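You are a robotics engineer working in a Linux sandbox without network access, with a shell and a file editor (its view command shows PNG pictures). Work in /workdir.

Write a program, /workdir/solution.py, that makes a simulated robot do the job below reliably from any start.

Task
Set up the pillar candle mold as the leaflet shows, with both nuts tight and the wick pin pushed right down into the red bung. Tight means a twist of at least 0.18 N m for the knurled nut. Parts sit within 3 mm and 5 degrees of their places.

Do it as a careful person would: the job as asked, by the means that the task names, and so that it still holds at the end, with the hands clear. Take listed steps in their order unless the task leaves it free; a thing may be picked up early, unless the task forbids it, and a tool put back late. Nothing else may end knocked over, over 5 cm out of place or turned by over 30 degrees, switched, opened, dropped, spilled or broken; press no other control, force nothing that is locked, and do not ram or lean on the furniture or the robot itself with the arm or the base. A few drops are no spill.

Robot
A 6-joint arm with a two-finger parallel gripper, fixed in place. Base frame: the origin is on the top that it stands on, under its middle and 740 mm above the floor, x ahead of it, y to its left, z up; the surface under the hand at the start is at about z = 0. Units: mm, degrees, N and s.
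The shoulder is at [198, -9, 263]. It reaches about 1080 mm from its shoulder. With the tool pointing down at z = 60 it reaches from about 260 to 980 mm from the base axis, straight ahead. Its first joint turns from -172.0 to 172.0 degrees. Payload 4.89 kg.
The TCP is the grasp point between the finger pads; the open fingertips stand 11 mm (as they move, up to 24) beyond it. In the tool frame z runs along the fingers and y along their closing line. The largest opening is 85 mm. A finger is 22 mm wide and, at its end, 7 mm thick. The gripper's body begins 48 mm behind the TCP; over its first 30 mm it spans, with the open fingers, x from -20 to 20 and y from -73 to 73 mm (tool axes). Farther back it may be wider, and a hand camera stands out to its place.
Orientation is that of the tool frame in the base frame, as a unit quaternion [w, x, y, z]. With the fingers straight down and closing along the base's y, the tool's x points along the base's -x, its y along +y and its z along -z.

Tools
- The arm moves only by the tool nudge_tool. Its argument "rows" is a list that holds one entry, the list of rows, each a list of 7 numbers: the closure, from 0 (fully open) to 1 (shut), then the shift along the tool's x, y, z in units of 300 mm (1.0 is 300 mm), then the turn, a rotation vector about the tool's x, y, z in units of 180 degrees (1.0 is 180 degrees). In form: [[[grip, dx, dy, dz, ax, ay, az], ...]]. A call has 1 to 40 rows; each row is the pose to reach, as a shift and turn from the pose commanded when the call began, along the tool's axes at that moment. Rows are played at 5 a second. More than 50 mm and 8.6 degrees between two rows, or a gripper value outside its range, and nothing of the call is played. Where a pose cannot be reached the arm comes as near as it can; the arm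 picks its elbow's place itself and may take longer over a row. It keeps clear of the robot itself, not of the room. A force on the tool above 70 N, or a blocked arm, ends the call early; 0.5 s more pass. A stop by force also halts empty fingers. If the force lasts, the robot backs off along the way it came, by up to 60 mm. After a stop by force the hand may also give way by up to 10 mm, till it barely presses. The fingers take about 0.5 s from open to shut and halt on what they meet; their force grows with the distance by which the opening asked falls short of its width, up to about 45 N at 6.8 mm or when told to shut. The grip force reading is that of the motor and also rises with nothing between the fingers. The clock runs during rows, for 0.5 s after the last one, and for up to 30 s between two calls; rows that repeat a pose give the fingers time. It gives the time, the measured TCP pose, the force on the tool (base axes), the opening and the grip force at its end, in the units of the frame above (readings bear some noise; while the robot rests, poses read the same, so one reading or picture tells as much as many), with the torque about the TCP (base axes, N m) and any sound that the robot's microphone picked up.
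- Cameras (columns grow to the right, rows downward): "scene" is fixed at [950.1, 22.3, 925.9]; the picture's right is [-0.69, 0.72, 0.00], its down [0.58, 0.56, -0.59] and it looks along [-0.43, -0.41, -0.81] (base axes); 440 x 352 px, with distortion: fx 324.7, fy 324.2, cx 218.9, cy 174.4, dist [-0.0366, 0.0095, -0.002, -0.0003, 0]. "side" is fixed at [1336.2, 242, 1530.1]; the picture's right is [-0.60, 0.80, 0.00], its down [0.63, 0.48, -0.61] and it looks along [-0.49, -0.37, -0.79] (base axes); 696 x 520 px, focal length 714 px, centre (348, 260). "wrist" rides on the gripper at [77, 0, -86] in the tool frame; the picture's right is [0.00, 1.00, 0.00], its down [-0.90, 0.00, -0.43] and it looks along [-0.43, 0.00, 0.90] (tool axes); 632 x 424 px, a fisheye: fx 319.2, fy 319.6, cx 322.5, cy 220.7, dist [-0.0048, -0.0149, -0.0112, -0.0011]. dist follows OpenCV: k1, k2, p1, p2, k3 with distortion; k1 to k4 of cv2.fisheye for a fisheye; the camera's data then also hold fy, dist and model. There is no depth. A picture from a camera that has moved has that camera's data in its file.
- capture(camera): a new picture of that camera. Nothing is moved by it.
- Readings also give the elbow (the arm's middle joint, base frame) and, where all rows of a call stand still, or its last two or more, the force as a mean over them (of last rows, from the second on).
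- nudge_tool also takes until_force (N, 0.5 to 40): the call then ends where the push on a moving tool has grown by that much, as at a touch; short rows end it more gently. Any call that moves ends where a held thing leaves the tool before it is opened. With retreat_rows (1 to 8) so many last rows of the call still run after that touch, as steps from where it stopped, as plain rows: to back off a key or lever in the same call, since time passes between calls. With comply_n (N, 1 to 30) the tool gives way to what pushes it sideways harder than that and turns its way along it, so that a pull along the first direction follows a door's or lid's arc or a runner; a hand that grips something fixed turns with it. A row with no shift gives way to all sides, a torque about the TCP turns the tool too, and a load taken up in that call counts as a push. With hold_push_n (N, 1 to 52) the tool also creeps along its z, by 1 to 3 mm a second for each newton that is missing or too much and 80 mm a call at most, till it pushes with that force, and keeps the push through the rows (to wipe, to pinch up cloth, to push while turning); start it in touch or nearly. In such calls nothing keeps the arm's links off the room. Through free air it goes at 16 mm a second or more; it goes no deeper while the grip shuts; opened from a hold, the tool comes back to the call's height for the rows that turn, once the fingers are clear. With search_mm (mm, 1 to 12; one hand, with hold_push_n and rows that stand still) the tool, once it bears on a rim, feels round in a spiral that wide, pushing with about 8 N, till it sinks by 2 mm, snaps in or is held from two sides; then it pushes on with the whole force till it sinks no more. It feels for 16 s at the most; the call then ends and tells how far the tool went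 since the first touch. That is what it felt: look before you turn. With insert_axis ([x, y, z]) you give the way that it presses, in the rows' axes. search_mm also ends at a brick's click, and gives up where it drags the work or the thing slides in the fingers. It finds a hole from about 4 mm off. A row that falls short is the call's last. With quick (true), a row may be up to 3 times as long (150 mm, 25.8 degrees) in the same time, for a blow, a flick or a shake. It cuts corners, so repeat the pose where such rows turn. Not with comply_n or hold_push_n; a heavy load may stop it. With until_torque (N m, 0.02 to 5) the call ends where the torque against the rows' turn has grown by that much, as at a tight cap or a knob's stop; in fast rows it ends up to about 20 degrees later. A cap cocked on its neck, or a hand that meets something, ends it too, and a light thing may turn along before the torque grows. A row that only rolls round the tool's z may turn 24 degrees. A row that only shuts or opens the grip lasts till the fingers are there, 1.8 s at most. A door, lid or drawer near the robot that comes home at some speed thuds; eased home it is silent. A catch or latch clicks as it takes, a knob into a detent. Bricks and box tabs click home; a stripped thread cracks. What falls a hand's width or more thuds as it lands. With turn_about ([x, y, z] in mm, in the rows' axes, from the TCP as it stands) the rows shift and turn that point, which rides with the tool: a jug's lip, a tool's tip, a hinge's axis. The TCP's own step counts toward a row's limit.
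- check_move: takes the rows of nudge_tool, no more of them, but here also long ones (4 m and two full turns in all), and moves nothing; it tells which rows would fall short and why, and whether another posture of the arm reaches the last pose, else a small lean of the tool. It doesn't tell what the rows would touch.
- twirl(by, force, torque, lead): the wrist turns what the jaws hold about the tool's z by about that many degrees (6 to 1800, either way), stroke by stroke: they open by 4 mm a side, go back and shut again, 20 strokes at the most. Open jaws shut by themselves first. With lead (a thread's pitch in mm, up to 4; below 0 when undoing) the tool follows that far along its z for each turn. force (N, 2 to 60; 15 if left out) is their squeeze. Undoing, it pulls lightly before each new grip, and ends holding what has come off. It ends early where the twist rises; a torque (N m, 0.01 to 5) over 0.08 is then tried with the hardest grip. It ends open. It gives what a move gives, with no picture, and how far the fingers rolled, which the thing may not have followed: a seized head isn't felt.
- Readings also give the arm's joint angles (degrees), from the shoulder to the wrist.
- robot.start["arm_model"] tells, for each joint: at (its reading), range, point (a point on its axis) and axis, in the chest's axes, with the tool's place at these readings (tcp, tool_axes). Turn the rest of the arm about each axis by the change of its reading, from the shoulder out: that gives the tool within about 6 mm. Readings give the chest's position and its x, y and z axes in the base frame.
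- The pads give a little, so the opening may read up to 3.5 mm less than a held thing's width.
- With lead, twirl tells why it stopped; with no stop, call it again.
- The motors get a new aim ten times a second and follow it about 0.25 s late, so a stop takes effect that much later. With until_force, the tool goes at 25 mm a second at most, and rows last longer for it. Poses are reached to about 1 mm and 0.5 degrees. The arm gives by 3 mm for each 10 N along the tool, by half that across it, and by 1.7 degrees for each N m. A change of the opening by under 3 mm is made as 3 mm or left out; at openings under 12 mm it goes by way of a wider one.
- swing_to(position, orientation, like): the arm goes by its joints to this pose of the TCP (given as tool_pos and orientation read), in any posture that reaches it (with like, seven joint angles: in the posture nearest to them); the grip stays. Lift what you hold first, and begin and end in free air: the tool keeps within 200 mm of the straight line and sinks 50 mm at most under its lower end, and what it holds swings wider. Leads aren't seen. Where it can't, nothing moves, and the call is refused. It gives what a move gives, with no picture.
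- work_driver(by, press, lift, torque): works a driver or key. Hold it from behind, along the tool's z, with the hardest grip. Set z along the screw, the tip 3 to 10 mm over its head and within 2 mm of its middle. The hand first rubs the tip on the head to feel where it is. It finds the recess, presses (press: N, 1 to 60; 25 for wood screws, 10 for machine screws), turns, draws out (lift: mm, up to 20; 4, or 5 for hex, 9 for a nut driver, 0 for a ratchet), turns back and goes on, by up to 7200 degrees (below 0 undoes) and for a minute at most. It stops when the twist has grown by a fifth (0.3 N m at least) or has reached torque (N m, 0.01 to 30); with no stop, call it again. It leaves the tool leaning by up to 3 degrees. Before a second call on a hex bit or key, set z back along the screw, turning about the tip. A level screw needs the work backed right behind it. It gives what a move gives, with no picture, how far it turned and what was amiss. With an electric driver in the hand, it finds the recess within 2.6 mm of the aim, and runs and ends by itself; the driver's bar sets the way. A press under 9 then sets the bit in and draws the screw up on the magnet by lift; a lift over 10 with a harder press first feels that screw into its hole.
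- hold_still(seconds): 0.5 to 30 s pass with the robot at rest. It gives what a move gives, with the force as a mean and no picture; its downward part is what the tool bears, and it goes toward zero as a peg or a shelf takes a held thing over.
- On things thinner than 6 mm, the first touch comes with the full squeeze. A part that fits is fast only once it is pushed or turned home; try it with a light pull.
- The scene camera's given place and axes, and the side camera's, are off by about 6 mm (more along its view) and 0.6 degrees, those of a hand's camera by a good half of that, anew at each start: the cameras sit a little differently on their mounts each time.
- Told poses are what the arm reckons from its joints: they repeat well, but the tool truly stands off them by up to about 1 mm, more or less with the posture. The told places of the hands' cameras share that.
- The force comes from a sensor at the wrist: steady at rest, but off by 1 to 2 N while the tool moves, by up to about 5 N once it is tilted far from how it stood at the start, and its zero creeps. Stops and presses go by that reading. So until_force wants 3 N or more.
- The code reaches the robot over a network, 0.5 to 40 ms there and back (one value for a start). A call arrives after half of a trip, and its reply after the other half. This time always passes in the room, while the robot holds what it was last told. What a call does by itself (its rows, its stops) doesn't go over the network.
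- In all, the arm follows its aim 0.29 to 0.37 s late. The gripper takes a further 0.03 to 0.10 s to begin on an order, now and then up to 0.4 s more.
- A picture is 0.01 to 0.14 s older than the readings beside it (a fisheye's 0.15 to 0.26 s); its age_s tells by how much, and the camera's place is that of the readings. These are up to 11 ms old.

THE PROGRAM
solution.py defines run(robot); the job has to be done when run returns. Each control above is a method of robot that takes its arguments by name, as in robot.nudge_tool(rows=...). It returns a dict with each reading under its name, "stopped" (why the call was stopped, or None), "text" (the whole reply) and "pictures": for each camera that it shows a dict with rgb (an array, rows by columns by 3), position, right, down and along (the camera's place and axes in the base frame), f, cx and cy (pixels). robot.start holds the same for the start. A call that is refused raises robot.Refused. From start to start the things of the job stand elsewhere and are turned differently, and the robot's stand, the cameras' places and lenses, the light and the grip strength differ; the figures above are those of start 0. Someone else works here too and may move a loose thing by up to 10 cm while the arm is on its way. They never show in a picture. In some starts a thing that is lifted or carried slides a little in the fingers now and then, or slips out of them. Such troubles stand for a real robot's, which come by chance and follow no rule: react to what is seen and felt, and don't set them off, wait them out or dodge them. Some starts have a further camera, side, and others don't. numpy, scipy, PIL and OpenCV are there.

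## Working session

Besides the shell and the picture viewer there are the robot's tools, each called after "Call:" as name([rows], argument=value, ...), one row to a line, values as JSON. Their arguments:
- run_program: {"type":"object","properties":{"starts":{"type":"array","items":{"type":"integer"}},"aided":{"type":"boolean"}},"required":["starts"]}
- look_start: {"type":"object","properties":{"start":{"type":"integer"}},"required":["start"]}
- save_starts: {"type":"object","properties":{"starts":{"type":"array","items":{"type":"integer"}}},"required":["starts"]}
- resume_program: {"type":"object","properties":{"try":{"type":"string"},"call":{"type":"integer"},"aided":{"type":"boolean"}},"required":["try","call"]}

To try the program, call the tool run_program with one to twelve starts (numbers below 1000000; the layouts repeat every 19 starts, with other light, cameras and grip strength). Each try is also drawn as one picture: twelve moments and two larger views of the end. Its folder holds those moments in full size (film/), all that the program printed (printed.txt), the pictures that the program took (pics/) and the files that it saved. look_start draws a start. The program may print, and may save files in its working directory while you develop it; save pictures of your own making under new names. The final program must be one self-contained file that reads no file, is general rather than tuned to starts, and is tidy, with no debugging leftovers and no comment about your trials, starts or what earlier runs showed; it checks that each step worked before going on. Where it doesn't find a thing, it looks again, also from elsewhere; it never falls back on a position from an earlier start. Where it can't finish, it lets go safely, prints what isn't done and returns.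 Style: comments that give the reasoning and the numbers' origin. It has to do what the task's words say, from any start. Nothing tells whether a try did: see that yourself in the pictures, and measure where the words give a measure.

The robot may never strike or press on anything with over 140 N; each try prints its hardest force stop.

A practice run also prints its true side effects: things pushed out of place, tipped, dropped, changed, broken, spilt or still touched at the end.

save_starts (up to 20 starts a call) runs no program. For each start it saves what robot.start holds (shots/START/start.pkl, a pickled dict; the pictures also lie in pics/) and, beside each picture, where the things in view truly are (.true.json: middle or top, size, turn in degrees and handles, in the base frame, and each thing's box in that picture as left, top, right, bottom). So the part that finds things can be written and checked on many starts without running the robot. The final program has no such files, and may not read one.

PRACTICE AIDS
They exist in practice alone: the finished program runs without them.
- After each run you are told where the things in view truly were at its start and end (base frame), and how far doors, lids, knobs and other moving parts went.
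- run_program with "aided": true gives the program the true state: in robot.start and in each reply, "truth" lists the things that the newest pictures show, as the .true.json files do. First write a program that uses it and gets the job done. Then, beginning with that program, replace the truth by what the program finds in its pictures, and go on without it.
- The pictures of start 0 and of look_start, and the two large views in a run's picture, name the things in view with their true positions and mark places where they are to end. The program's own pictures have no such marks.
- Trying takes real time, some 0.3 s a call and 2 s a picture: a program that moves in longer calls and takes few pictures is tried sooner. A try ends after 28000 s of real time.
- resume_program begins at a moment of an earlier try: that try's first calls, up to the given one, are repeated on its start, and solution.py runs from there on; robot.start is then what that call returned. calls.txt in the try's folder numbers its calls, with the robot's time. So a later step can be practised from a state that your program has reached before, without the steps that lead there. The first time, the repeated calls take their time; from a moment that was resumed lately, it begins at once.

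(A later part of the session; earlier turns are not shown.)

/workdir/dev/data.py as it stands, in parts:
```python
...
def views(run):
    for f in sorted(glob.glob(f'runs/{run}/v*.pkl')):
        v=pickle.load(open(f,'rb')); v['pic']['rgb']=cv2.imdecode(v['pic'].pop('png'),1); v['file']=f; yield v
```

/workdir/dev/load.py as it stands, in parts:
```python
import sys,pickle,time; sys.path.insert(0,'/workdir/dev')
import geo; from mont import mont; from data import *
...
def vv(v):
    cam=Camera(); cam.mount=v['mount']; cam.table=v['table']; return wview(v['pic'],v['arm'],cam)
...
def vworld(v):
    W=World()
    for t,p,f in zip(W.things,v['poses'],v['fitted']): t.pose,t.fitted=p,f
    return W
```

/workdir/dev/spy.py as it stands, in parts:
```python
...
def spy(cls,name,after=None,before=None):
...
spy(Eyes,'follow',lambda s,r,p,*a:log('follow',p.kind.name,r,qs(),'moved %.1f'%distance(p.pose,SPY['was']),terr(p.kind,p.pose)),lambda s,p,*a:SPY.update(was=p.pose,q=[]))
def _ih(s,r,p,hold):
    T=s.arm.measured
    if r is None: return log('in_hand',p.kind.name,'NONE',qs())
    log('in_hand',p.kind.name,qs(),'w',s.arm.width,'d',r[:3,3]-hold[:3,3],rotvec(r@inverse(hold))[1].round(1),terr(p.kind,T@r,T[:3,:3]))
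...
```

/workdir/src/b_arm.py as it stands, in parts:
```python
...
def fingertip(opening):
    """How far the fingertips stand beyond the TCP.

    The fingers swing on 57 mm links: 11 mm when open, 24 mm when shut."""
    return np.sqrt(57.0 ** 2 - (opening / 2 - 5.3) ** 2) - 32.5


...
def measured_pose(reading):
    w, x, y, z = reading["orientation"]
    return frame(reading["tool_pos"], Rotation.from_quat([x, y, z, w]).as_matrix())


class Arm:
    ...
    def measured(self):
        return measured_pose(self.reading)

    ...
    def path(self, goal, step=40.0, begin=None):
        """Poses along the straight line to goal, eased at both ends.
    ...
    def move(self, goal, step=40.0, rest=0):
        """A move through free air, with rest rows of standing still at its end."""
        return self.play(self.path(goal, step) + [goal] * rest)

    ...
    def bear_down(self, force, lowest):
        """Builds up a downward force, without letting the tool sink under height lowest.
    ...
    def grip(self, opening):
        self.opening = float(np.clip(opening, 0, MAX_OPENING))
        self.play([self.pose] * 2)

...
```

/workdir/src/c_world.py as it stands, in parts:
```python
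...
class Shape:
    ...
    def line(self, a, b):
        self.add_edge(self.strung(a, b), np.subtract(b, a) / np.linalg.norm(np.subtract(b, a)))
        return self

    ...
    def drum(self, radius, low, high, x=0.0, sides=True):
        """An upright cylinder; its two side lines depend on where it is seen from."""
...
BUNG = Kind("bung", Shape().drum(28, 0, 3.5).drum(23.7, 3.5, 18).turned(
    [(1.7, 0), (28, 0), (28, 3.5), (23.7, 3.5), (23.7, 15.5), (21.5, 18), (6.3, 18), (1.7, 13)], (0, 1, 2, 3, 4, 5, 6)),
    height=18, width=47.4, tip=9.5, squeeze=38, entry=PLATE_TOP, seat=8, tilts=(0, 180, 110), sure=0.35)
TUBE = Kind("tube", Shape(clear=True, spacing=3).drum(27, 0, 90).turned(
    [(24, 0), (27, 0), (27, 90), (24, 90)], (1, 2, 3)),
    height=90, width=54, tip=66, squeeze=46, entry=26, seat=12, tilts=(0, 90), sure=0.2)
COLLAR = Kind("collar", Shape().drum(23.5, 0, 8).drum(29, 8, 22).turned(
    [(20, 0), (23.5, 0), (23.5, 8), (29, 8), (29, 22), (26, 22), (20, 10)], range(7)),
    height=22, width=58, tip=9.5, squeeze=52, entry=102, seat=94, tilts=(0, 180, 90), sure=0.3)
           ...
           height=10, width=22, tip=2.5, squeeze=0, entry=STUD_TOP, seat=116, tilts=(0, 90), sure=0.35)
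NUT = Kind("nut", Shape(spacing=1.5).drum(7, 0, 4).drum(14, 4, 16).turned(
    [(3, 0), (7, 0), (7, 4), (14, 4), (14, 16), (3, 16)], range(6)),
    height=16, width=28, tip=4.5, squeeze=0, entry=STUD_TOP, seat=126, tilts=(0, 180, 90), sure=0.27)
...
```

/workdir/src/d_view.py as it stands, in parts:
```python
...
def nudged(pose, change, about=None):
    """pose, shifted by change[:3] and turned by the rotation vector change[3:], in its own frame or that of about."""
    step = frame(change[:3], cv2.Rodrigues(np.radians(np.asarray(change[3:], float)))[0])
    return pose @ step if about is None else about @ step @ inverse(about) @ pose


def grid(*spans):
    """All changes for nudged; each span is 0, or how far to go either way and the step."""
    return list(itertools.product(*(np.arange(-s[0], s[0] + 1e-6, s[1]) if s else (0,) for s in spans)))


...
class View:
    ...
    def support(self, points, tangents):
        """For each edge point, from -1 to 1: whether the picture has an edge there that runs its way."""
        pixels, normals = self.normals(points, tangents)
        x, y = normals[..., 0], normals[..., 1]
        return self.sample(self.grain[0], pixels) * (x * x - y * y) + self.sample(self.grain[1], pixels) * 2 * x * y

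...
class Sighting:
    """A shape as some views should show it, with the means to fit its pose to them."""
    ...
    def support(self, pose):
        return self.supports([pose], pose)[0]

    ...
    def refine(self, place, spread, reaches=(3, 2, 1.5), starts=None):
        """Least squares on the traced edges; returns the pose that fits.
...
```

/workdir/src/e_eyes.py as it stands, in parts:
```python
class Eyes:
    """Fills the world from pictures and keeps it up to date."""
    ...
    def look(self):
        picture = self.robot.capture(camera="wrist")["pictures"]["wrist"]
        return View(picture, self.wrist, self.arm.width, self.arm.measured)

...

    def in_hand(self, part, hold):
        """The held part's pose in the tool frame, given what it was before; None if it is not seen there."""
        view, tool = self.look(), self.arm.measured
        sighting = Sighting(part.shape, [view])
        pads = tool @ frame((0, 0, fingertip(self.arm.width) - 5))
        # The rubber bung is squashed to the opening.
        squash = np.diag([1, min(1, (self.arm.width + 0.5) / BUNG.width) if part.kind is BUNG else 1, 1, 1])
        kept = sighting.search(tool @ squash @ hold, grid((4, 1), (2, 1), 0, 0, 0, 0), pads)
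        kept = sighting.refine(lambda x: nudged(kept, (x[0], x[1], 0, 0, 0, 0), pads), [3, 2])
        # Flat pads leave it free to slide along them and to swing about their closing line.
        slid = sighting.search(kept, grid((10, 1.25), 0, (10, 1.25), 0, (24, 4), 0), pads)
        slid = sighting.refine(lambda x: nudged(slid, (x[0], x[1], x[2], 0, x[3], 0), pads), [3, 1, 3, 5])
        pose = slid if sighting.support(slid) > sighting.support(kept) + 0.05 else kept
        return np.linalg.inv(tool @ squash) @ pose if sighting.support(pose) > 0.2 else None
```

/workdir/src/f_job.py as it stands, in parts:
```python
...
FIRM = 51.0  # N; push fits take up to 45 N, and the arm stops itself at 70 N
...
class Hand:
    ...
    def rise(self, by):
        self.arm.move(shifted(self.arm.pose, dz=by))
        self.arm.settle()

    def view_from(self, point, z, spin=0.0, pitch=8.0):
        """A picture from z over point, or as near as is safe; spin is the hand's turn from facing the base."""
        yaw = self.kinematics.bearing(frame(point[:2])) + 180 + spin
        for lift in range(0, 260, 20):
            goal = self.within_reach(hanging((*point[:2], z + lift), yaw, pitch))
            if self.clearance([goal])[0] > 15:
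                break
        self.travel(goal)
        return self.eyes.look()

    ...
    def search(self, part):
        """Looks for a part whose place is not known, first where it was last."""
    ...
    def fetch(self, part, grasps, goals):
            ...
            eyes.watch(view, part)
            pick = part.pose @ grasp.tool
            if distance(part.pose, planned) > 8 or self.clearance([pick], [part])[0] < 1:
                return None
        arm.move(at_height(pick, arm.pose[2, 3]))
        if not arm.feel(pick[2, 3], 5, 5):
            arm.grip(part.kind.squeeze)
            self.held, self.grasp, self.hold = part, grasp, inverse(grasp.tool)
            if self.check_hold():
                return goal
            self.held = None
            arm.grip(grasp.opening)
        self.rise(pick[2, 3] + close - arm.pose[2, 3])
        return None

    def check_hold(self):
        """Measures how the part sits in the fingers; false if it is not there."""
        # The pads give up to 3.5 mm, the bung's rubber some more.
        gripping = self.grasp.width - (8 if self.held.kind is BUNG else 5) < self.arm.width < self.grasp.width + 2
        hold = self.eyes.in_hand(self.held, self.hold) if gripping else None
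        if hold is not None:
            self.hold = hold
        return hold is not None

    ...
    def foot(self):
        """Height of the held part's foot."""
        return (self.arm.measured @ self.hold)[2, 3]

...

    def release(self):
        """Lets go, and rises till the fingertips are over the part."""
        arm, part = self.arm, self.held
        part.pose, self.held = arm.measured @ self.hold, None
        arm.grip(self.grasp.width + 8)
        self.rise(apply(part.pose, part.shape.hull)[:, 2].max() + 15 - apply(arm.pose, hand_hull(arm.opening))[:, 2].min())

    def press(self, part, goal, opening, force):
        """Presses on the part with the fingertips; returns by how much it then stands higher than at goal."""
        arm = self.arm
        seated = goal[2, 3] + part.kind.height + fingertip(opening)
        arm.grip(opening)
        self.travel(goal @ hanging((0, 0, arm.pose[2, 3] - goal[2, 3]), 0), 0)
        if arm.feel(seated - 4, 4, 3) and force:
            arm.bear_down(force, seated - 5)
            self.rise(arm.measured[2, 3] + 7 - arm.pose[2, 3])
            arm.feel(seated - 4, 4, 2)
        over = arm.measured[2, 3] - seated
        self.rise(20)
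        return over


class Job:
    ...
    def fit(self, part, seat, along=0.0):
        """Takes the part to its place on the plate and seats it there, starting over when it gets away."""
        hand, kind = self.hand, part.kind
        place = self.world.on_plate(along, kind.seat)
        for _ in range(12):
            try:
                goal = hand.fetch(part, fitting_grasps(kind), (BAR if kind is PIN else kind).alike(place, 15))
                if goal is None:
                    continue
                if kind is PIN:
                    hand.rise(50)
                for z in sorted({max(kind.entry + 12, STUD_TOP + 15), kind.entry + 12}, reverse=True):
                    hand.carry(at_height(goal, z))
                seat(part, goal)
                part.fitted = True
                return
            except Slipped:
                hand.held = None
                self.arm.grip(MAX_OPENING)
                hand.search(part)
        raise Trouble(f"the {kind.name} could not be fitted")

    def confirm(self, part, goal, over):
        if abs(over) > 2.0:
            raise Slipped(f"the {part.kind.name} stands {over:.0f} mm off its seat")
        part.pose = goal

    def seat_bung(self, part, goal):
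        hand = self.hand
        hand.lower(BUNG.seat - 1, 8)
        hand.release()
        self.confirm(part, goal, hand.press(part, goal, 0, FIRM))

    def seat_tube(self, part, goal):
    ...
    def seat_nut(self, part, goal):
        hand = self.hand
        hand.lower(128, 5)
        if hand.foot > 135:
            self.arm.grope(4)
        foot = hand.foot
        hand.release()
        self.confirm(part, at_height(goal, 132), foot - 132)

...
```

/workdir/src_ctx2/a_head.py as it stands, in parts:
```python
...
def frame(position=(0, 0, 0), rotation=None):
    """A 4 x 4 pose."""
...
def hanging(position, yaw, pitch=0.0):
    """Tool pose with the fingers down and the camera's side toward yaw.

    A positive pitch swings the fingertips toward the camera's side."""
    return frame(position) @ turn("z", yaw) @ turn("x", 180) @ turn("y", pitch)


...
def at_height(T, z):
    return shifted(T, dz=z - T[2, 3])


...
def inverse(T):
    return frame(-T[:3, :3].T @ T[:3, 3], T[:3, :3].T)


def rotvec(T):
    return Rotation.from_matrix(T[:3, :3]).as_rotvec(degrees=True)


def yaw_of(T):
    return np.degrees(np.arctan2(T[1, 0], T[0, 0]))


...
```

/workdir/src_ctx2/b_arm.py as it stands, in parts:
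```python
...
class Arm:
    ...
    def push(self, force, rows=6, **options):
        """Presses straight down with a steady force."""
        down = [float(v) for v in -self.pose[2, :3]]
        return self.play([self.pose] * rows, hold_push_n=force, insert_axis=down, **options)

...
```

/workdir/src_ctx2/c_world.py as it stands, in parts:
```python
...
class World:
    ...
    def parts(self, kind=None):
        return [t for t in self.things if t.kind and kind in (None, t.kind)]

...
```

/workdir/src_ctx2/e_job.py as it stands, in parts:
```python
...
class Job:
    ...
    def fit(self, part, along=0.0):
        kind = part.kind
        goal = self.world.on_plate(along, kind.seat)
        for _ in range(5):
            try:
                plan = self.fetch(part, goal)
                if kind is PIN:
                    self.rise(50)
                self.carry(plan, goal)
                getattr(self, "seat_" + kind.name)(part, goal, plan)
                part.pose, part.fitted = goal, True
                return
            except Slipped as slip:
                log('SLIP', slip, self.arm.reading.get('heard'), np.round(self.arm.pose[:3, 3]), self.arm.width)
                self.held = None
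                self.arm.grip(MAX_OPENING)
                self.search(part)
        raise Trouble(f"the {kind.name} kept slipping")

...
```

```bash
cd /workdir && cat > dev/ed.py <<'E'
def sub(p,a,b):
    p='/workdir/'+p; s=open(p).read(); assert a in s,(p,a); open(p,'w').write(s.replace(a,b))
def between(p,a,b,new):
    p='/workdir/'+p; s=open(p).read(); i=s.index(a); j=s.index(b,i) if b else len(s); open(p,'w').write(s[:i]+new+s[j:])
C,V,E,J,A,S='src/c_world.py','src/d_view.py','src/e_eyes.py','src/f_job.py','src/b_arm.py','dev/spy.py'
E
python3 - <<'E'
exec(open('dev/ed.py').read())
sub(C,".drum(7, 0, 4).drum(14, 4, 16)",".drum(7, 0, 6).drum(14, 6, 16)")
sub(C,"[(3, 0), (7, 0), (7, 4), (14, 4), (14, 16), (3, 16)]","[(3.2, 0), (7, 0), (7, 6), (14, 6), (14, 16), (3.2, 16)]")
sub(C,"(29, 8), (29, 22), (26, 22), (20, 10)]","(29.2, 8), (29.2, 22), (26, 22), (20, 12.8)]")
sub(C,".drum(29, 8, 22)",".drum(29.2, 8, 22)")
sub(C,"(21.5, 18), (6.3, 18)","(21.8, 18), (6.4, 18)")
sub(C,"tip=66, squeeze=46","tip=54, squeeze=46")
between(E,"    def in_hand(",None,'''    def in_hand(self, part, hold, carried):
        """The held part's pose in the tool frame, given what it was before; None if it is not seen there."""
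        view, tool = self.look(), self.arm.measured
        sighting = Sighting(part.shape, [view])
        pads = tool @ frame((0, 0, fingertip(self.arm.width) - 5))
        if part.kind is BUNG:  # the rubber is squashed to the opening
            tool = tool @ np.diag([1, min(1, (self.arm.width + 0.5) / BUNG.width), 1, 1])
        kept = sighting.search(tool @ hold, grid((1, 0.5) if carried else (6, 0.75), (1.5, 0.5), 0, 0, 0, 0), pads)
        pose = kept = sighting.refine(lambda x: nudged(kept, (x[0], x[1], 0, 0, 0, 0), pads), [1, 1], (2, 1.5))
        if carried:
            # Flat pads leave it free to slide along them and to swing about their closing line.
            # One picture tells depth poorly, so this is believed only where it fits much better.
            slid = sighting.search(kept, grid((5, 1), 0, (12, 1), 0, (24, 4), 0), pads)
            slid = sighting.refine(lambda x: nudged(slid, (x[0], x[1], x[2], 0, x[3], 0), pads), [1, 1, 1, 3], (2, 1.5))
            if sighting.support(slid) > sighting.support(kept) + 0.12:
                pose = slid
        return np.linalg.inv(tool) @ pose if sighting.support(pose) > 0.2 else None


''')
sub(J,"def check_hold(self):","def check_hold(self, carried=True):")
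sub(J,"self.eyes.in_hand(self.held, self.hold)","self.eyes.in_hand(self.held, self.hold, carried)")
sub(J,"            if self.check_hold():\n                return goal","            if self.check_hold(carried=False):\n                return goal")
sub(J,'''    def release(self):''','''    def regrip(self, tip):
        """Takes the part, which has to stay put by itself, anew from straight above, tip mm over its foot."""
        arm, pose = self.arm, self.arm.measured @ self.hold
        arm.grip(self.grasp.width + 8)
        arm.move(hanging(pose[:3, 3] + (tip + fingertip(self.grasp.width)) * UP, yaw_of(arm.pose)))
        arm.grip(0)
        self.hold = inverse(arm.measured) @ pose

    def release(self):''')
sub(J,'''        hand.release()
        self.confirm(part, goal, hand.press(part, goal, 42, FIRM))''','''        # Fingertips curl off the thin rim under a firm push, and the pads slide at some 25 N.
        # So the tube is taken deep: 50 mm over the fingertips, the fingers' links bear on its rim.
        hand.regrip(TUBE.height - 47)
        self.arm.bear_down(FIRM, TUBE.seat + TUBE.height - 50 + fingertip(TUBE.width) - 5)
        hand.ease()
        hand.release()
        self.confirm(part, goal, hand.press(part, goal, 42, 0))''')
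sub(J,'''            self.rise(arm.measured[2, 3] + 7 - arm.pose[2, 3])
''','''            self.ease()
            self.rise(7)
''')
sub(J,'''    def view_from(''','''    def ease(self):
        """Takes the load off after a push."""
        self.arm.move(at_height(self.arm.pose, self.arm.measured[2, 3]))

    def view_from(''')
sub(J,'''        foot = hand.foot
        hand.release()
        self.confirm(part, at_height(goal, 132), foot - 132)''','''        hand.release()
        started = at_height(goal, 132)
        self.confirm(part, started, hand.press(part, started, 0, 0))''')
sub(S,"def _ih(s,r,p,hold):","def _ih(s,r,p,hold,carried):")
sub(J,"for _ in range(12):\n            try","for _ in range(5):\n            try")
E
python3 tmp/prof.py 2>/dev/null | grep -v pin; dev/build.sh dev/spy.py
cat > tmp/ih.py <<'E'
exec(open('dev/load.py').read())
# in-hand fits on saved views: as they were, and with made-up slides
class FakeArm: pass
def eyes_for(v):
    e=Eyes.__new__(Eyes); e.arm=FakeArm(); e.arm.measured=measured_pose(v['arm']); e.arm.width=v['arm']['grip_width']; w=vv(v); e.look=lambda:w; e.world=vworld(v); e.outline=v['outline']; return e
if __name__=='__main__' and len(sys.argv)>1:
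  res={}
  for run in sorted(sum((glob.glob('runs/'+p) for p in sys.argv[1:]),[])):
    hold=None
    for v in views(run[5:]):
        if v['tag'].endswith('in_hand'):
            e=eyes_for(v); part=e.world.parts[v['held']]
            if 'fetch' in v['tag']: hold=e.in_hand(part,v['hold'],False); n=0; continue
            n+=1
            if hold is None or n!=1: continue
            pads=frame((0,0,fingertip(e.arm.width)-5)); row=[]
            for ch in ((0,0,0,0,0,0),(0,0,-3,0,0,0),(2,0,-6,0,0,0),(0,0,0,0,8,0),(0,0,-2,0,-15,0)):
                h=e.in_hand(part,nudged(hold,ch,pads),True)
                row.append((np.nan,)*3 if h is None else (*(h[:3,3]-hold[:3,3])[[0,2]],rotvec(h@inverse(hold))[1]))
            res.setdefault(part.kind.name,[]).append(row)
  for k,r in res.items():
    r=np.abs(np.array(r)); print(k,len(r),'median',*np.round(np.median(r,0),1),'max',*np.round(r.max(0),1))
E
python3 tmp/ih.py '016*'
```

```text
far nut 38 (14, 16): [-0.41 -0.7   1.  ] | (3, 16): [nan nan nan] | (14, 4): [nan nan nan]
far collar 19 (29, 22): [nan nan nan] | (26, 22): [-0.03 -0.21  0.98] | (29, 8): [nan nan nan] | (20, 10): [nan nan nan] | (20, 0): [ 0.2  -0.53  0.98]
far bung 19 (21.5, 18): [nan nan nan] | (6.3, 18): [nan nan nan] | (23.7, 15.5): [-0.47  0.23  0.99] | (23.7, 3.5): [-0.54 -2.84  0.83] | (28, 3.5): [ 0.09 -1.15  1.  ] | (28, 0): [0.04 1.66 1.  ]
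near nut 6 (14, 16): [ 0.01 -0.21  1.  ] | (3, 16): [nan nan nan] | (14, 4): [nan nan nan]
near collar 4 (29, 22): [nan nan nan] | (26, 22): [0.14 0.18 0.87] | (29, 8): [nan nan nan] | (20, 10): [nan nan nan] | (20, 0): [ 0.15 -0.2   0.85]
near bung 2 (21.5, 18): [nan nan nan] | (6.3, 18): [nan nan nan] | (23.7, 15.5): [ 0.03 -0.14  0.99] | (23.7, 3.5): [-0.28 -0.58  0.9 ] | (28, 3.5): [ 0.33 -0.04  1.  ] | (28, 0): [0.21 1.99 1.  ]
near tube 4 (27, 90): [0.13 0.72 0.83] | (24, 90): [ 0.29 -0.55  0.68] | (27, 0): [0.3  1.8  0.28]
bung 2 median [0.4 0.  0. ] [1.6 3.  0. ] [0.5 0.5 0.3] [0.5 0.4 0.2] [0.8 0.6 5.1] max [0.6 0.  0. ] [1.9 3.  0. ] [1.  0.6 0.3] [0.9 0.4 0.3] [ 1.3  0.9 10. ]
tube 2 median [0.2 0.  0. ] [0.7 3.  0. ] [0.3 0.8 0.1] [0.4 0.9 0.2] [0.9 1.7 1.8] max [0.3 0.  0. ] [1.2 3.  0. ] [0.4 1.3 0.1] [0.5 1.3 0.2] [1.2 2.2 2.1]
collar 2 median [0.3 0.  0. ] [0.2 0.6 0.1] [0.2 0.6 0. ] [0.2 0.7 0.1] [2.3 3.3 0.9] max [0.3 0.  0. ] [0.3 0.9 0.1] [0.3 0.9 0. ] [0.4 0.9 0.1] [4.3 5.7 1.7]
bar 2 median [0.1 0.  0. ] [0.7 3.  0. ] [0.1 0.4 0.2] [0.  0.4 0.1] [0.1 0.5 0.1] max [0.1 0.  0. ] [1.3 3.  0. ] [0.1 0.8 0.5] [0.1 0.8 0.3] [0.1 0.9 0.2]
nut 3 median [0.6 0.  0. ] [1.1 1.6 1.8] [0.9 0.9 4.4] [1.8 0.1 8. ] [1.8 1.  5.1] max [1.2 0.  0. ] [1.3 3.  4.6] [1.5 2.  5. ] [2.9 0.1 8. ] [2.7 1.3 6.1]
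```

Call:
run_program(starts=[0,2,4,9], aided=true)

```text
start 0: the program ran to its end; ended at 676 s after 249 calls; force stops 0; side effects: none; picture: runs/019_start0/film.png
truly, at the start (base frame, mm): silicone bung middle [733.0, -241.0, 9.0], turned 62.0 degrees; clear mold tube middle [637.0, -203.0, 45.0], turned 74.0 degrees; pouring collar middle [787.0, -344.0, 11.0], turned -18.0 degrees; clamp bar middle [332.0, -263.0, 5.0], turned -173.0 degrees; wick pin middle [401.0, -415.0, 73.0], turned 180.0 degrees; knurled nut middle [483.0, -285.0, 8.0], turned 155.0 degrees; knurled nut middle [339.0, -407.0, 8.0], turned -27.0 degrees; short cream pillar candle middle [33.0, -652.0, 30.0], turned 165.0 degrees; tall cream pillar candle middle [-50.0, -674.0, 40.0], turned -171.0 degrees
truly, at the end (base frame, mm): silicone bung middle [599.0, -334.0, 17.0], turned -2.0 degrees; clear mold tube middle [599.0, -333.0, 57.0], turned 64.0 degrees; pouring collar middle [599.0, -333.0, 105.0], turned -18.0 degrees; clamp bar middle [600.0, -334.0, 121.0], turned 180.0 degrees; wick pin middle [599.0, -334.0, 81.0], turned -131.0 degrees; knurled nut middle [656.0, -334.0, 134.0], turned -164.0 degrees; knurled nut middle [544.0, -334.0, 134.0], turned -112.0 degrees; leaflet middle [666.0, -575.0, 133.0], turned 178.0 degrees

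start 2: the program ran to its end; ended at 704 s after 253 calls; force stops 0; side effects: none; picture: runs/019_start2/film.png
truly, at the start (base frame, mm): silicone bung middle [548.0, -70.0, 9.0], turned -20.0 degrees; clear mold tube middle [667.0, -114.0, 45.0], turned 156.0 degrees; pouring collar middle [797.0, -244.0, 11.0], turned 112.0 degrees; clamp bar middle [363.0, -104.0, 5.0], turned 61.0 degrees; wick pin middle [301.0, -315.0, 73.0], turned 180.0 degrees; knurled nut middle [334.0, -216.0, 8.0], turned -23.0 degrees; knurled nut middle [273.0, -364.0, 8.0], turned 56.0 degrees; leaflet middle [550.0, -470.0, 133.0], turned 173.0 degrees
truly, at the end (base frame, mm): silicone bung middle [500.0, -233.0, 17.0], turned -55.0 degrees; clear mold tube middle [500.0, -233.0, 57.0], turned 136.0 degrees; pouring collar middle [499.0, -233.0, 105.0], turned 101.0 degrees; clamp bar middle [500.0, -234.0, 121.0], turned 0.0 degrees; wick pin middle [500.0, -233.0, 80.0], turned -130.0 degrees; knurled nut middle [556.0, -234.0, 134.0], turned -22.0 degrees; knurled nut middle [444.0, -234.0, 134.0], turned 43.0 degrees; leaflet middle [550.0, -470.0, 133.0], turned 173.0 degrees

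start 4: the program ran to its end; ended at 719 s after 249 calls; force stops 0; side effects: none; picture: runs/019_start4/film.png
truly, at the start (base frame, mm): silicone bung middle [295.0, -351.0, 9.0], turned -97.0 degrees; clear mold tube middle [160.0, -659.0, 45.0], turned 43.0 degrees; pouring collar middle [191.0, -420.0, 11.0], turned -62.0 degrees; clamp bar middle [414.0, -781.0, 5.0], turned 89.0 degrees; wick pin middle [365.0, -749.0, 73.0], turned -90.0 degrees; knurled nut middle [286.0, -708.0, 8.0], turned -56.0 degrees; knurled nut middle [278.0, -919.0, 8.0], turned -128.0 degrees
truly, at the end (base frame, mm): silicone bung middle [285.0, -551.0, 17.0], turned -83.0 degrees; clear mold tube middle [285.0, -551.0, 57.0], turned 48.0 degrees; pouring collar middle [285.0, -551.0, 105.0], turned -65.0 degrees; clamp bar middle [285.0, -550.0, 121.0], turned 90.0 degrees; wick pin middle [285.0, -550.0, 80.0], turned -113.0 degrees; knurled nut middle [284.0, -606.0, 134.0], turned -162.0 degrees; knurled nut middle [284.0, -494.0, 134.0], turned -62.0 degrees; leaflet middle [566.0, -613.0, 133.0], turned -93.0 degrees

start 9: the program ran to its end; ended at 694 s after 263 calls; force stops 0; side effects: none; picture: runs/019_start9/film.png
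truly, at the start (base frame, mm): silicone bung middle [733.0, -187.0, 9.0], turned 103.0 degrees; clear mold tube middle [563.0, -408.0, 45.0], turned 167.0 degrees; pouring collar middle [768.0, -300.0, 11.0], turned 173.0 degrees; clamp bar middle [557.0, -217.0, 5.0], turned 154.0 degrees; wick pin middle [401.0, -415.0, 73.0], turned 180.0 degrees; knurled nut middle [433.0, -219.0, 8.0], turned 145.0 degrees; knurled nut middle [412.0, -318.0, 8.0], turned -175.0 degrees; leaflet middle [525.0, -611.0, 133.0], turned 177.0 degrees
truly, at the end (base frame, mm): silicone bung middle [600.0, -334.0, 17.0], turned 167.0 degrees; clear mold tube middle [600.0, -335.0, 57.0], turned 176.0 degrees; pouring collar middle [600.0, -334.0, 105.0], turned 162.0 degrees; clamp bar middle [600.0, -334.0, 121.0], turned 180.0 degrees; wick pin middle [600.0, -334.0, 81.0], turned -131.0 degrees; knurled nut middle [544.0, -334.0, 134.0], turned 81.0 degrees; knurled nut middle [656.0, -334.0, 134.0], turned -92.0 degrees; leaflet middle [525.0, -611.0, 133.0], turned 177.0 degrees
```

```bash
cd /workdir && for s in 0 2 4 9; do echo "== $s"; grep -E "bear|press|RAISE|DONE|grope|lower" runs/019_start$s/log.txt | head -26 | cut -c1-110 | sed 's/err.*//; s/^ *[0-9]* //; s/True/T/; s/False/F/' | tr '\n' ';'; echo; done
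```

```text
== 0
lower bung T foot 11.45 ;bear 51.00 from 2.85 to -3.35 [-3.7  2.7 50. ]  ;press bung over -0.25 v12 ;lower tube T foot 16.90 ;bear 51.00 from 9.29 to -0.81 [-0.3  2.4 50.5]  ;press tube over 0.10 v18 ;lower collar F foot 95.26 ;bear 12 from 0.62 to 0.52 [-2.5  2.1 12. ]  ;press collar over 0.12 v24 ;lower bar F foot 116.69 ;press bar over -0.05 v30 ;lower nut T foot 131.67 ;press nut over -0.25 v36 ;lower nut T foot 131.70 ;press nut over -0.25 v42 ;lower pin F foot 14.36 ;bear 51.00 from -0.25 to -0.65 [-1.8  2.  51.7]  ;press pin over -0.45 v49 ;DONE;
== 2
lower bung F foot 10.05 ;bear 51.00 from 0.55 to -4.15 [-0.4  1.5 51.1]  ;press bung over -0.55 v12 ;lower tube T foot 18.59 ;bear 51.00 from 10.99 to 0.29 [-3.3  2.3 50. ]  ;press tube over -0.20 v18 ;lower collar F foot 94.46 ;bear 12 from -0.28 to -0.58 [ 0.3  2.2 12.4]  ;press collar over -0.18 v24 ;lower bar T foot 115.99 ;press bar over -0.65 v30 ;lower nut T foot 132.11 ;press nut over -0.75 v39 ;lower nut T foot 132.47 ;press nut over -0.65 v45 ;lower pin F foot 14.07 ;bear 51.00 from -0.35 to -0.75 [-2.9  1.8 51.2]  ;press pin over -0.65 v52 ;DONE;
== 4
lower bung T foot 12.35 ;bear 51.00 from 2.95 to -3.75 [-2.2  6.6 49.5]  ;press bung over -0.45 v12 ;lower tube F foot 15.69 ;bear 51.00 from 2.79 to -1.01 [-2.1  3.8 49.9]  ;press tube over 0.20 v18 ;lower collar F foot 95.06 ;bear 12 from 0.02 to -0.68 [-0.2  0.9 11.5]  ;press collar over -0.38 v24 ;lower bar F foot 116.33 ;press bar over -0.55 v30 ;lower nut T foot 132.29 ;press nut over -0.75 v36 ;lower nut T foot 132.07 ;press nut over -0.65 v42 ;lower pin T foot 19.66 ;bear 51.00 from 6.15 to -1.05 [ 0.5  1.5 50.7]  ;press pin over -0.65 v49 ;DONE;
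== 9
lower bung F foot 8.46 ;bear 51.00 from -0.05 to -3.65 [-2.6  2.  50.9]  ;press bung over 0.05 v13 ;RAISE fetch Slipped the tube is not where it was None None [ 563.7 -408.9  128.9];lower tube T foot 17.69 ;bear 51.00 from 9.49 to -1.61 [-0.1 -0.2 50.8]  ;press tube over 1.30 v23 ;lower collar F foot 94.86 ;bear 12 from 0.72 to -0.08 [-0.9  1.1 11.4]  ;press collar over 0.12 v29 ;lower bar F foot 115.69 ;press bar over -0.05 v35 ;lower nut T foot 132.17 ;press nut over -0.35 v41 ;lower nut T foot 132.17 ;press nut over -0.25 v47 ;lower pin F foot 17.76 ;bear 51.00 from 4.45 to -0.45 [-4.4  2.3 50.9]  ;press pin over -0.15 v54 ;DONE;
```

```bash
cd /workdir && cat > dev/summ.py <<'E'
import glob,re,sys,os
import numpy as np
def vec(s): return np.array([float(x) for x in s.split()])
for run in sorted(sum((glob.glob('runs/'+p) for p in sys.argv[1:]),[]),key=lambda f:(f.split('_')[0],int(f.split('start')[1]))):
    if not os.path.exists(run+'/log.txt'): continue
    L=open(run+'/log.txt').read().splitlines(); out=[]
    for l in L:
        w=l.split(); k=w[1] if len(w)>1 else ''; bad=False
        e=re.search(r'err\[(.*?)\] tilt(\d+)/(\d+)',l)
        if k=='RAISE' or k=='grope' or k.startswith('!'): bad=True
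        if k in('leaflet','plate'): bad=float(l.split('q=')[1].split(',')[-1] or 0)<.35
        if k=='calib': bad=w[2]!='True' or float(w[3])<.68
        if k=='find': bad=w[3]!='True' or int(w[4][1:])>8 or float(re.search(r'q=([\d.,]+)',l).group(1).split(',')[-1])<{'tube':.3}.get(w[2],.42)
        if k=='follow': bad=(w[3]!='True') or float(re.search(r'moved ([\d.]+)',l).group(1))>4 or (e and np.abs(vec(e.group(1))).max()>2.5)
        if k=='in_hand':
            d=re.search(r'd \[(.*?)\] (\S+)',l); bad=not d or np.abs(vec(d.group(1))).max()>2 or abs(float(d.group(2)))>1 or (e and (np.abs(vec(e.group(1))).max()>2.6 or int(e.group(2))>3))
        if k=='press': bad=abs(float(w[4]))>1.2
        if k=='bear': bad='stopped' in l
        if k=='lower': bad='stopped' in l or (w[2]=='pin' and float(w[5])>21)
        if k=='plan': bad=w[3]=='None' or float(w[3][1:-1])>9
        if bad: out.append(re.sub(r'\s+',' ',l.replace('array','').replace('None','-'))[:135].strip())
    print(run[5:],'DONE' if L and 'DONE' in L[-1] else 'FAILED',L[-1].split()[0] if L else '')
    for o in out[:int(os.environ.get('N',7))]: print('    ',o)
E
python3 dev/summ.py '019*'
```

```text
019_start0 DONE 676
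     35 find nut True v6 q=0.41 (([ 338.3, -407. , 0. ]), 0)
     374 follow pin False v37 q=0.31,0.31 moved 0.0 err[-1. -0.8 0.5] tilt1/0
     384 in_hand nut v40 q= w 25.90 d [ 0.2 -0.8 0.2] 2.70 err[ 1. -0.2 0.2] tilt0/3
019_start2 DONE 704
     219 follow nut True v32 q=0.00,0.72 moved 66.8 err[-16.7 20. 0. ] tilt0/0
     224 follow nut True v33 q=0.00,0.74 moved 27.1 err[ 1.3 -0.3 0. ] tilt0/0
     664 in_hand pin v49 q= w 15.60 d [-0.3 -0.9 0. ] -0.00 err[-2.7 -0.3 -0.6] tilt1/0
019_start4 DONE 718
     96 follow bar False v13 q=0.00,0.05 moved 0.0 err[ 1. -0.6 0. ] tilt0/0
019_start9 DONE 694
     4 plate v0 q=0.16
     7 plate v1 q=0.32
     101 follow tube False v15 q=0.00,0.20 moved 0.0 err[94.7 1.7 0. ] tilt0/0
     101 RAISE fetch Slipped the tube is not where it was - - [ 563.7 -408.9 128.9]
     114 find tube True v17 q=0.29 (([ 469.7, -411.7, 0. ]), 0)
     169 press tube over 1.30 v23 err[ 1.4 -0.9 -1. ] tilt2/0
     234 follow nut False v36 q=0.13,0.13 moved 0.0 err[ 0.4 -0.7 0. ] tilt0/0
```

Call:
run_program(starts=[400,401,402,403,404,405,406,407,408,409,410,411], aided=true)

```text
start 400: the program ran to its end; ended at 436 s after 234 calls; force stops 0; side effects: none; picture: runs/020_start400/film.png
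truly, at the start (base frame, mm): silicone bung middle [699.0, -200.0, 9.0], turned -80.0 degrees; clear mold tube middle [640.0, -454.0, 45.0], turned 30.0 degrees; pouring collar middle [842.0, -253.0, 11.0], turned -167.0 degrees; clamp bar middle [470.0, -231.0, 5.0], turned 169.0 degrees; wick pin middle [401.0, -415.0, 73.0], turned 180.0 degrees; knurled nut middle [341.0, -375.0, 8.0], turned 70.0 degrees; knurled nut middle [333.0, -251.0, 8.0], turned 162.0 degrees; short cream pillar candle middle [33.0, -652.0, 30.0], turned 165.0 degrees
truly, at the end (base frame, mm): silicone bung middle [600.0, -334.0, 17.0], turned -105.0 degrees; clear mold tube middle [600.0, -334.0, 57.0], turned 7.0 degrees; pouring collar middle [599.0, -334.0, 105.0], turned -177.0 degrees; clamp bar middle [600.0, -334.0, 124.0], turned -180.0 degrees; wick pin middle [401.0, -415.0, 73.0], turned 180.0 degrees; knurled nut middle [341.0, -375.0, 8.0], turned 70.0 degrees; knurled nut middle [656.0, -334.0, 131.0], turned 146.0 degrees; leaflet middle [619.0, -622.0, 133.0], turned -180.0 degrees
Not done: the nut was not found

start 401: the program ran to its end; ended at 671 s after 246 calls; force stops 0; side effects: none; picture: runs/020_start401/film.png
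truly, at the start (base frame, mm): silicone bung middle [548.0, -70.0, 9.0], turned -20.0 degrees; clear mold tube middle [667.0, -114.0, 45.0], turned 156.0 degrees; pouring collar middle [797.0, -244.0, 11.0], turned 112.0 degrees; clamp bar middle [363.0, -104.0, 5.0], turned 61.0 degrees; wick pin middle [301.0, -315.0, 73.0], turned 180.0 degrees; knurled nut middle [334.0, -216.0, 8.0], turned -23.0 degrees; knurled nut middle [273.0, -364.0, 8.0], turned 56.0 degrees; leaflet middle [550.0, -470.0, 133.0], turned 173.0 degrees
truly, at the end (base frame, mm): silicone bung middle [500.0, -234.0, 17.0], turned -57.0 degrees; clear mold tube middle [500.0, -234.0, 57.0], turned 135.0 degrees; pouring collar middle [500.0, -234.0, 105.0], turned 101.0 degrees; clamp bar middle [500.0, -234.0, 121.0], turned 0.0 degrees; wick pin middle [500.0, -234.0, 80.0], turned -131.0 degrees; knurled nut middle [556.0, -234.0, 134.0], turned 68.0 degrees; knurled nut middle [444.0, -234.0, 134.0], turned 47.0 degrees; leaflet middle [550.0, -470.0, 133.0], turned 173.0 degrees

start 402: the program ran to its end; ended at 692 s after 254 calls; force stops 0; side effects: none; picture: runs/020_start402/film.png
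truly, at the start (base frame, mm): silicone bung middle [743.0, -201.0, 9.0], turned 111.0 degrees; clear mold tube middle [500.0, -300.0, 45.0], turned 6.0 degrees; pouring collar middle [730.0, -304.0, 11.0], turned -133.0 degrees; clamp bar middle [569.0, -90.0, 5.0], turned -21.0 degrees; wick pin middle [401.0, -315.0, 73.0], turned 180.0 degrees; knurled nut middle [387.0, -240.0, 8.0], turned 112.0 degrees; knurled nut middle [335.0, -283.0, 8.0], turned 140.0 degrees; leaflet middle [580.0, -524.0, 133.0], turned 179.0 degrees
truly, at the end (base frame, mm): silicone bung middle [599.0, -234.0, 17.0], turned 86.0 degrees; clear mold tube middle [599.0, -234.0, 57.0], turned 53.0 degrees; pouring collar middle [599.0, -234.0, 105.0], turned -153.0 degrees; clamp bar middle [599.0, -234.0, 121.0], turned 0.0 degrees; wick pin middle [599.0, -234.0, 81.0], turned -140.0 degrees; knurled nut middle [656.0, -234.0, 134.0], turned -53.0 degrees; knurled nut middle [544.0, -234.0, 134.0], turned -146.0 degrees; leaflet middle [580.0, -524.0, 133.0], turned 179.0 degrees

start 403: the program ran to its end; ended at 708 s after 251 calls; force stops 0; side effects: none; picture: runs/020_start403/film.png
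truly, at the start (base frame, mm): silicone bung middle [295.0, -351.0, 9.0], turned -97.0 degrees; clear mold tube middle [159.0, -659.0, 45.0], turned 43.0 degrees; pouring collar middle [190.0, -420.0, 11.0], turned -62.0 degrees; clamp bar middle [414.0, -782.0, 5.0], turned 89.0 degrees; wick pin middle [365.0, -749.0, 73.0], turned -90.0 degrees; knurled nut middle [286.0, -708.0, 8.0], turned -56.0 degrees; knurled nut middle [277.0, -919.0, 8.0], turned -128.0 degrees
truly, at the end (base frame, mm): silicone bung middle [284.0, -550.0, 17.0], turned -82.0 degrees; clear mold tube middle [284.0, -551.0, 57.0], turned 48.0 degrees; pouring collar middle [285.0, -550.0, 105.0], turned -66.0 degrees; clamp bar middle [284.0, -550.0, 121.0], turned 90.0 degrees; wick pin middle [284.0, -550.0, 80.0], turned -111.0 degrees; knurled nut middle [284.0, -494.0, 134.0], turned -9.0 degrees; knurled nut middle [284.0, -606.0, 134.0], turned 172.0 degrees; leaflet middle [566.0, -613.0, 133.0], turned -93.0 degrees

start 404: the program ran to its end; ended at 733 s after 262 calls; force stops 0; side effects: none; picture: runs/020_start404/film.png
truly, at the start (base frame, mm): silicone bung middle [508.0, -227.0, 9.0], turned 178.0 degrees; clear mold tube middle [588.0, -313.0, 45.0], turned 100.0 degrees; pouring collar middle [722.0, -308.0, 11.0], turned -160.0 degrees; clamp bar middle [167.0, -261.0, 5.0], turned 53.0 degrees; wick pin middle [201.0, -415.0, 73.0], turned 180.0 degrees; knurled nut middle [291.0, -243.0, 8.0], turned 33.0 degrees; knurled nut middle [270.0, -369.0, 8.0], turned -172.0 degrees; leaflet middle [399.0, -555.0, 133.0], turned -180.0 degrees
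truly, at the end (base frame, mm): silicone bung middle [399.0, -333.0, 17.0], turned 158.0 degrees; clear mold tube middle [399.0, -333.0, 57.0], turned 99.0 degrees; pouring collar middle [399.0, -334.0, 105.0], turned 174.0 degrees; clamp bar middle [400.0, -334.0, 121.0], turned 180.0 degrees; wick pin middle [399.0, -333.0, 81.0], turned -111.0 degrees; knurled nut middle [344.0, -334.0, 134.0], turned -29.0 degrees; knurled nut middle [456.0, -334.0, 134.0], turned -40.0 degrees; leaflet middle [399.0, -555.0, 133.0], turned -180.0 degrees

start 405: the program ran to its end; ended at 682 s after 249 calls; force stops 0; side effects: none; picture: runs/020_start405/film.png
truly, at the start (base frame, mm): silicone bung middle [427.0, -218.0, 9.0], turned -89.0 degrees; clear mold tube middle [627.0, -164.0, 45.0], turned 141.0 degrees; pouring collar middle [525.0, -298.0, 11.0], turned -179.0 degrees; clamp bar middle [657.0, -436.0, 5.0], turned 163.0 degrees; wick pin middle [788.0, -343.0, 73.0], turned -45.0 degrees; knurled nut middle [665.0, -335.0, 8.0], turned -165.0 degrees; knurled nut middle [826.0, -542.0, 8.0], turned -7.0 degrees
truly, at the end (base frame, mm): silicone bung middle [590.0, -259.0, 17.0], turned -149.0 degrees; clear mold tube middle [590.0, -259.0, 57.0], turned 131.0 degrees; pouring collar middle [590.0, -259.0, 105.0], turned 121.0 degrees; clamp bar middle [590.0, -260.0, 121.0], turned 135.0 degrees; wick pin middle [590.0, -259.0, 80.0], turned -59.0 degrees; knurled nut middle [629.0, -298.0, 134.0], turned -67.0 degrees; knurled nut middle [550.0, -219.0, 134.0], turned 66.0 degrees; leaflet middle [750.0, -56.0, 133.0], turned -50.0 degrees

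start 406: the program ran to its end; ended at 686 s after 253 calls; force stops 0; side effects: none; picture: runs/020_start406/film.png
truly, at the start (base frame, mm): silicone bung middle [684.0, -245.0, 9.0], turned 20.0 degrees; clear mold tube middle [863.0, -401.0, 45.0], turned -29.0 degrees; pouring collar middle [813.0, -237.0, 11.0], turned -134.0 degrees; clamp bar middle [582.0, -164.0, 5.0], turned 174.0 degrees; wick pin middle [401.0, -415.0, 73.0], turned 180.0 degrees; knurled nut middle [451.0, -345.0, 8.0], turned -95.0 degrees; knurled nut middle [318.0, -395.0, 8.0], turned -162.0 degrees
truly, at the end (base frame, mm): silicone bung middle [600.0, -334.0, 17.0], turned 44.0 degrees; clear mold tube middle [600.0, -334.0, 57.0], turned -29.0 degrees; pouring collar middle [599.0, -333.0, 105.0], turned -144.0 degrees; clamp bar middle [600.0, -334.0, 121.0], turned 180.0 degrees; wick pin middle [600.0, -334.0, 81.0], turned -130.0 degrees; knurled nut middle [544.0, -334.0, 134.0], turned 152.0 degrees; knurled nut middle [656.0, -334.0, 134.0], turned -64.0 degrees; leaflet middle [536.0, -581.0, 133.0], turned 169.0 degrees

start 407: the program ran to its end; ended at 325 s after 187 calls; force stops 0; side effects: none; picture: runs/020_start407/film.png
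truly, at the start (base frame, mm): silicone bung middle [738.0, -127.0, 9.0], turned 61.0 degrees; clear mold tube middle [513.0, -216.0, 45.0], turned -158.0 degrees; pouring collar middle [849.0, -133.0, 11.0], turned -50.0 degrees; clamp bar middle [307.0, -220.0, 5.0], turned -158.0 degrees; wick pin middle [351.0, -365.0, 73.0], turned 180.0 degrees; knurled nut middle [413.0, -233.0, 8.0], turned 105.0 degrees; knurled nut middle [244.0, -297.0, 8.0], turned 156.0 degrees
truly, at the end (base frame, mm): silicone bung middle [550.0, -283.0, 17.0], turned 27.0 degrees; clear mold tube middle [550.0, -283.0, 57.0], turned -129.0 degrees; pouring collar middle [550.0, -283.0, 105.0], turned -70.0 degrees; clamp bar middle [551.0, -284.0, 121.0], turned 180.0 degrees; wick pin middle [351.0, -365.0, 73.0], turned 180.0 degrees; knurled nut middle [413.0, -233.0, 8.0], turned 105.0 degrees; knurled nut middle [278.0, -354.0, 8.0], turned 156.0 degrees; leaflet middle [669.0, -479.0, 133.0], turned 171.0 degrees; short cream pillar candle middle [-17.0, -602.0, 30.0], turned 165.0 degrees
Not done: the nut could not be fitted

start 408: the program ran to its end; ended at 690 s after 251 calls; force stops 0; side effects: none; picture: runs/020_start408/film.png
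truly, at the start (base frame, mm): silicone bung middle [733.0, -187.0, 9.0], turned 103.0 degrees; clear mold tube middle [563.0, -408.0, 45.0], turned 167.0 degrees; pouring collar middle [768.0, -300.0, 11.0], turned 173.0 degrees; clamp bar middle [557.0, -217.0, 5.0], turned 154.0 degrees; wick pin middle [401.0, -415.0, 73.0], turned 180.0 degrees; knurled nut middle [433.0, -219.0, 8.0], turned 145.0 degrees; knurled nut middle [412.0, -318.0, 8.0], turned -175.0 degrees; leaflet middle [525.0, -611.0, 133.0], turned 177.0 degrees
truly, at the end (base frame, mm): silicone bung middle [600.0, -334.0, 17.0], turned 168.0 degrees; clear mold tube middle [600.0, -334.0, 57.0], turned 177.0 degrees; pouring collar middle [600.0, -334.0, 105.0], turned 162.0 degrees; clamp bar middle [600.0, -335.0, 121.0], turned 180.0 degrees; wick pin middle [600.0, -334.0, 81.0], turned -131.0 degrees; knurled nut middle [544.0, -334.0, 134.0], turned 89.0 degrees; knurled nut middle [656.0, -334.0, 134.0], turned -108.0 degrees; leaflet middle [525.0, -611.0, 133.0], turned 177.0 degrees

start 409: the program ran to its end; ended at 674 s after 246 calls; force stops 0; side effects: none; picture: runs/020_start409/film.png
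truly, at the start (base frame, mm): silicone bung middle [342.0, -412.0, 9.0], turned 90.0 degrees; clear mold tube middle [344.0, -228.0, 45.0], turned -28.0 degrees; pouring collar middle [590.0, -255.0, 11.0], turned 158.0 degrees; clamp bar middle [421.0, -515.0, 5.0], turned -51.0 degrees; wick pin middle [717.0, -413.0, 73.0], turned -45.0 degrees; knurled nut middle [683.0, -366.0, 8.0], turned -144.0 degrees; knurled nut middle [679.0, -574.0, 8.0], turned -9.0 degrees; leaflet middle [709.0, -113.0, 133.0], turned -43.0 degrees
truly, at the end (base frame, mm): silicone bung middle [519.0, -330.0, 17.0], turned 150.0 degrees; clear mold tube middle [519.0, -330.0, 57.0], turned -19.0 degrees; pouring collar middle [519.0, -330.0, 105.0], turned -142.0 degrees; clamp bar middle [519.0, -330.0, 121.0], turned -45.0 degrees; wick pin middle [519.0, -330.0, 81.0], turned -58.0 degrees; knurled nut middle [479.0, -290.0, 134.0], turned -72.0 degrees; knurled nut middle [559.0, -369.0, 134.0], turned -73.0 degrees; leaflet middle [709.0, -113.0, 133.0], turned -43.0 degrees

start 410: the program ran to its end; ended at 408 s after 163 calls; force stops 0; side effects: none; picture: runs/020_start410/film.png
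truly, at the start (base frame, mm): silicone bung middle [739.0, -335.0, 9.0], turned 14.0 degrees; clear mold tube middle [643.0, -324.0, 45.0], turned 90.0 degrees; pouring collar middle [533.0, -182.0, 11.0], turned -61.0 degrees; clamp bar middle [336.0, -210.0, 5.0], turned 163.0 degrees; wick pin middle [301.0, -415.0, 73.0], turned 180.0 degrees; knurled nut middle [232.0, -290.0, 8.0], turned 69.0 degrees; knurled nut middle [137.0, -346.0, 8.0], turned 23.0 degrees; leaflet middle [475.0, -601.0, 133.0], turned -173.0 degrees
truly, at the end (base frame, mm): silicone bung middle [500.0, -334.0, 17.0], turned -8.0 degrees; clear mold tube middle [501.0, -334.0, 62.0], turned 93.0 degrees; pouring collar middle [533.0, -182.0, 11.0], turned -61.0 degrees; clamp bar middle [336.0, -210.0, 5.0], turned 163.0 degrees; wick pin middle [301.0, -415.0, 73.0], turned 180.0 degrees; knurled nut middle [232.0, -290.0, 8.0], turned 69.0 degrees; knurled nut middle [137.0, -346.0, 8.0], turned 23.0 degrees
Not done: the tube could not be fitted

start 411: the program ran to its end; ended at 740 s after 269 calls; force stops 0; side effects: none; picture: runs/020_start411/film.png
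truly, at the start (base frame, mm): silicone bung middle [797.0, -179.0, 9.0], turned 57.0 degrees; clear mold tube middle [908.0, -321.0, 45.0], turned 164.0 degrees; pouring collar middle [814.0, -384.0, 11.0], turned -100.0 degrees; clamp bar middle [496.0, -256.0, 5.0], turned -6.0 degrees; wick pin middle [401.0, -415.0, 73.0], turned 180.0 degrees; knurled nut middle [464.0, -366.0, 8.0], turned 24.0 degrees; knurled nut middle [384.0, -315.0, 8.0], turned 44.0 degrees; short cream pillar candle middle [33.0, -652.0, 30.0], turned 165.0 degrees; tall cream pillar candle middle [-50.0, -674.0, 40.0], turned -171.0 degrees; leaflet middle [574.0, -630.0, 133.0], turned 180.0 degrees
truly, at the end (base frame, mm): silicone bung middle [600.0, -333.0, 17.0], turned 31.0 degrees; clear mold tube middle [600.0, -333.0, 57.0], turned 153.0 degrees; pouring collar middle [600.0, -333.0, 105.0], turned -100.0 degrees; clamp bar middle [600.0, -334.0, 121.0], turned 0.0 degrees; wick pin middle [600.0, -333.0, 80.0], turned -130.0 degrees; knurled nut middle [656.0, -334.0, 134.0], turned 122.0 degrees; knurled nut middle [544.0, -334.0, 134.0], turned 3.0 degrees; leaflet middle [574.0, -630.0, 133.0], turned 180.0 degrees
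```

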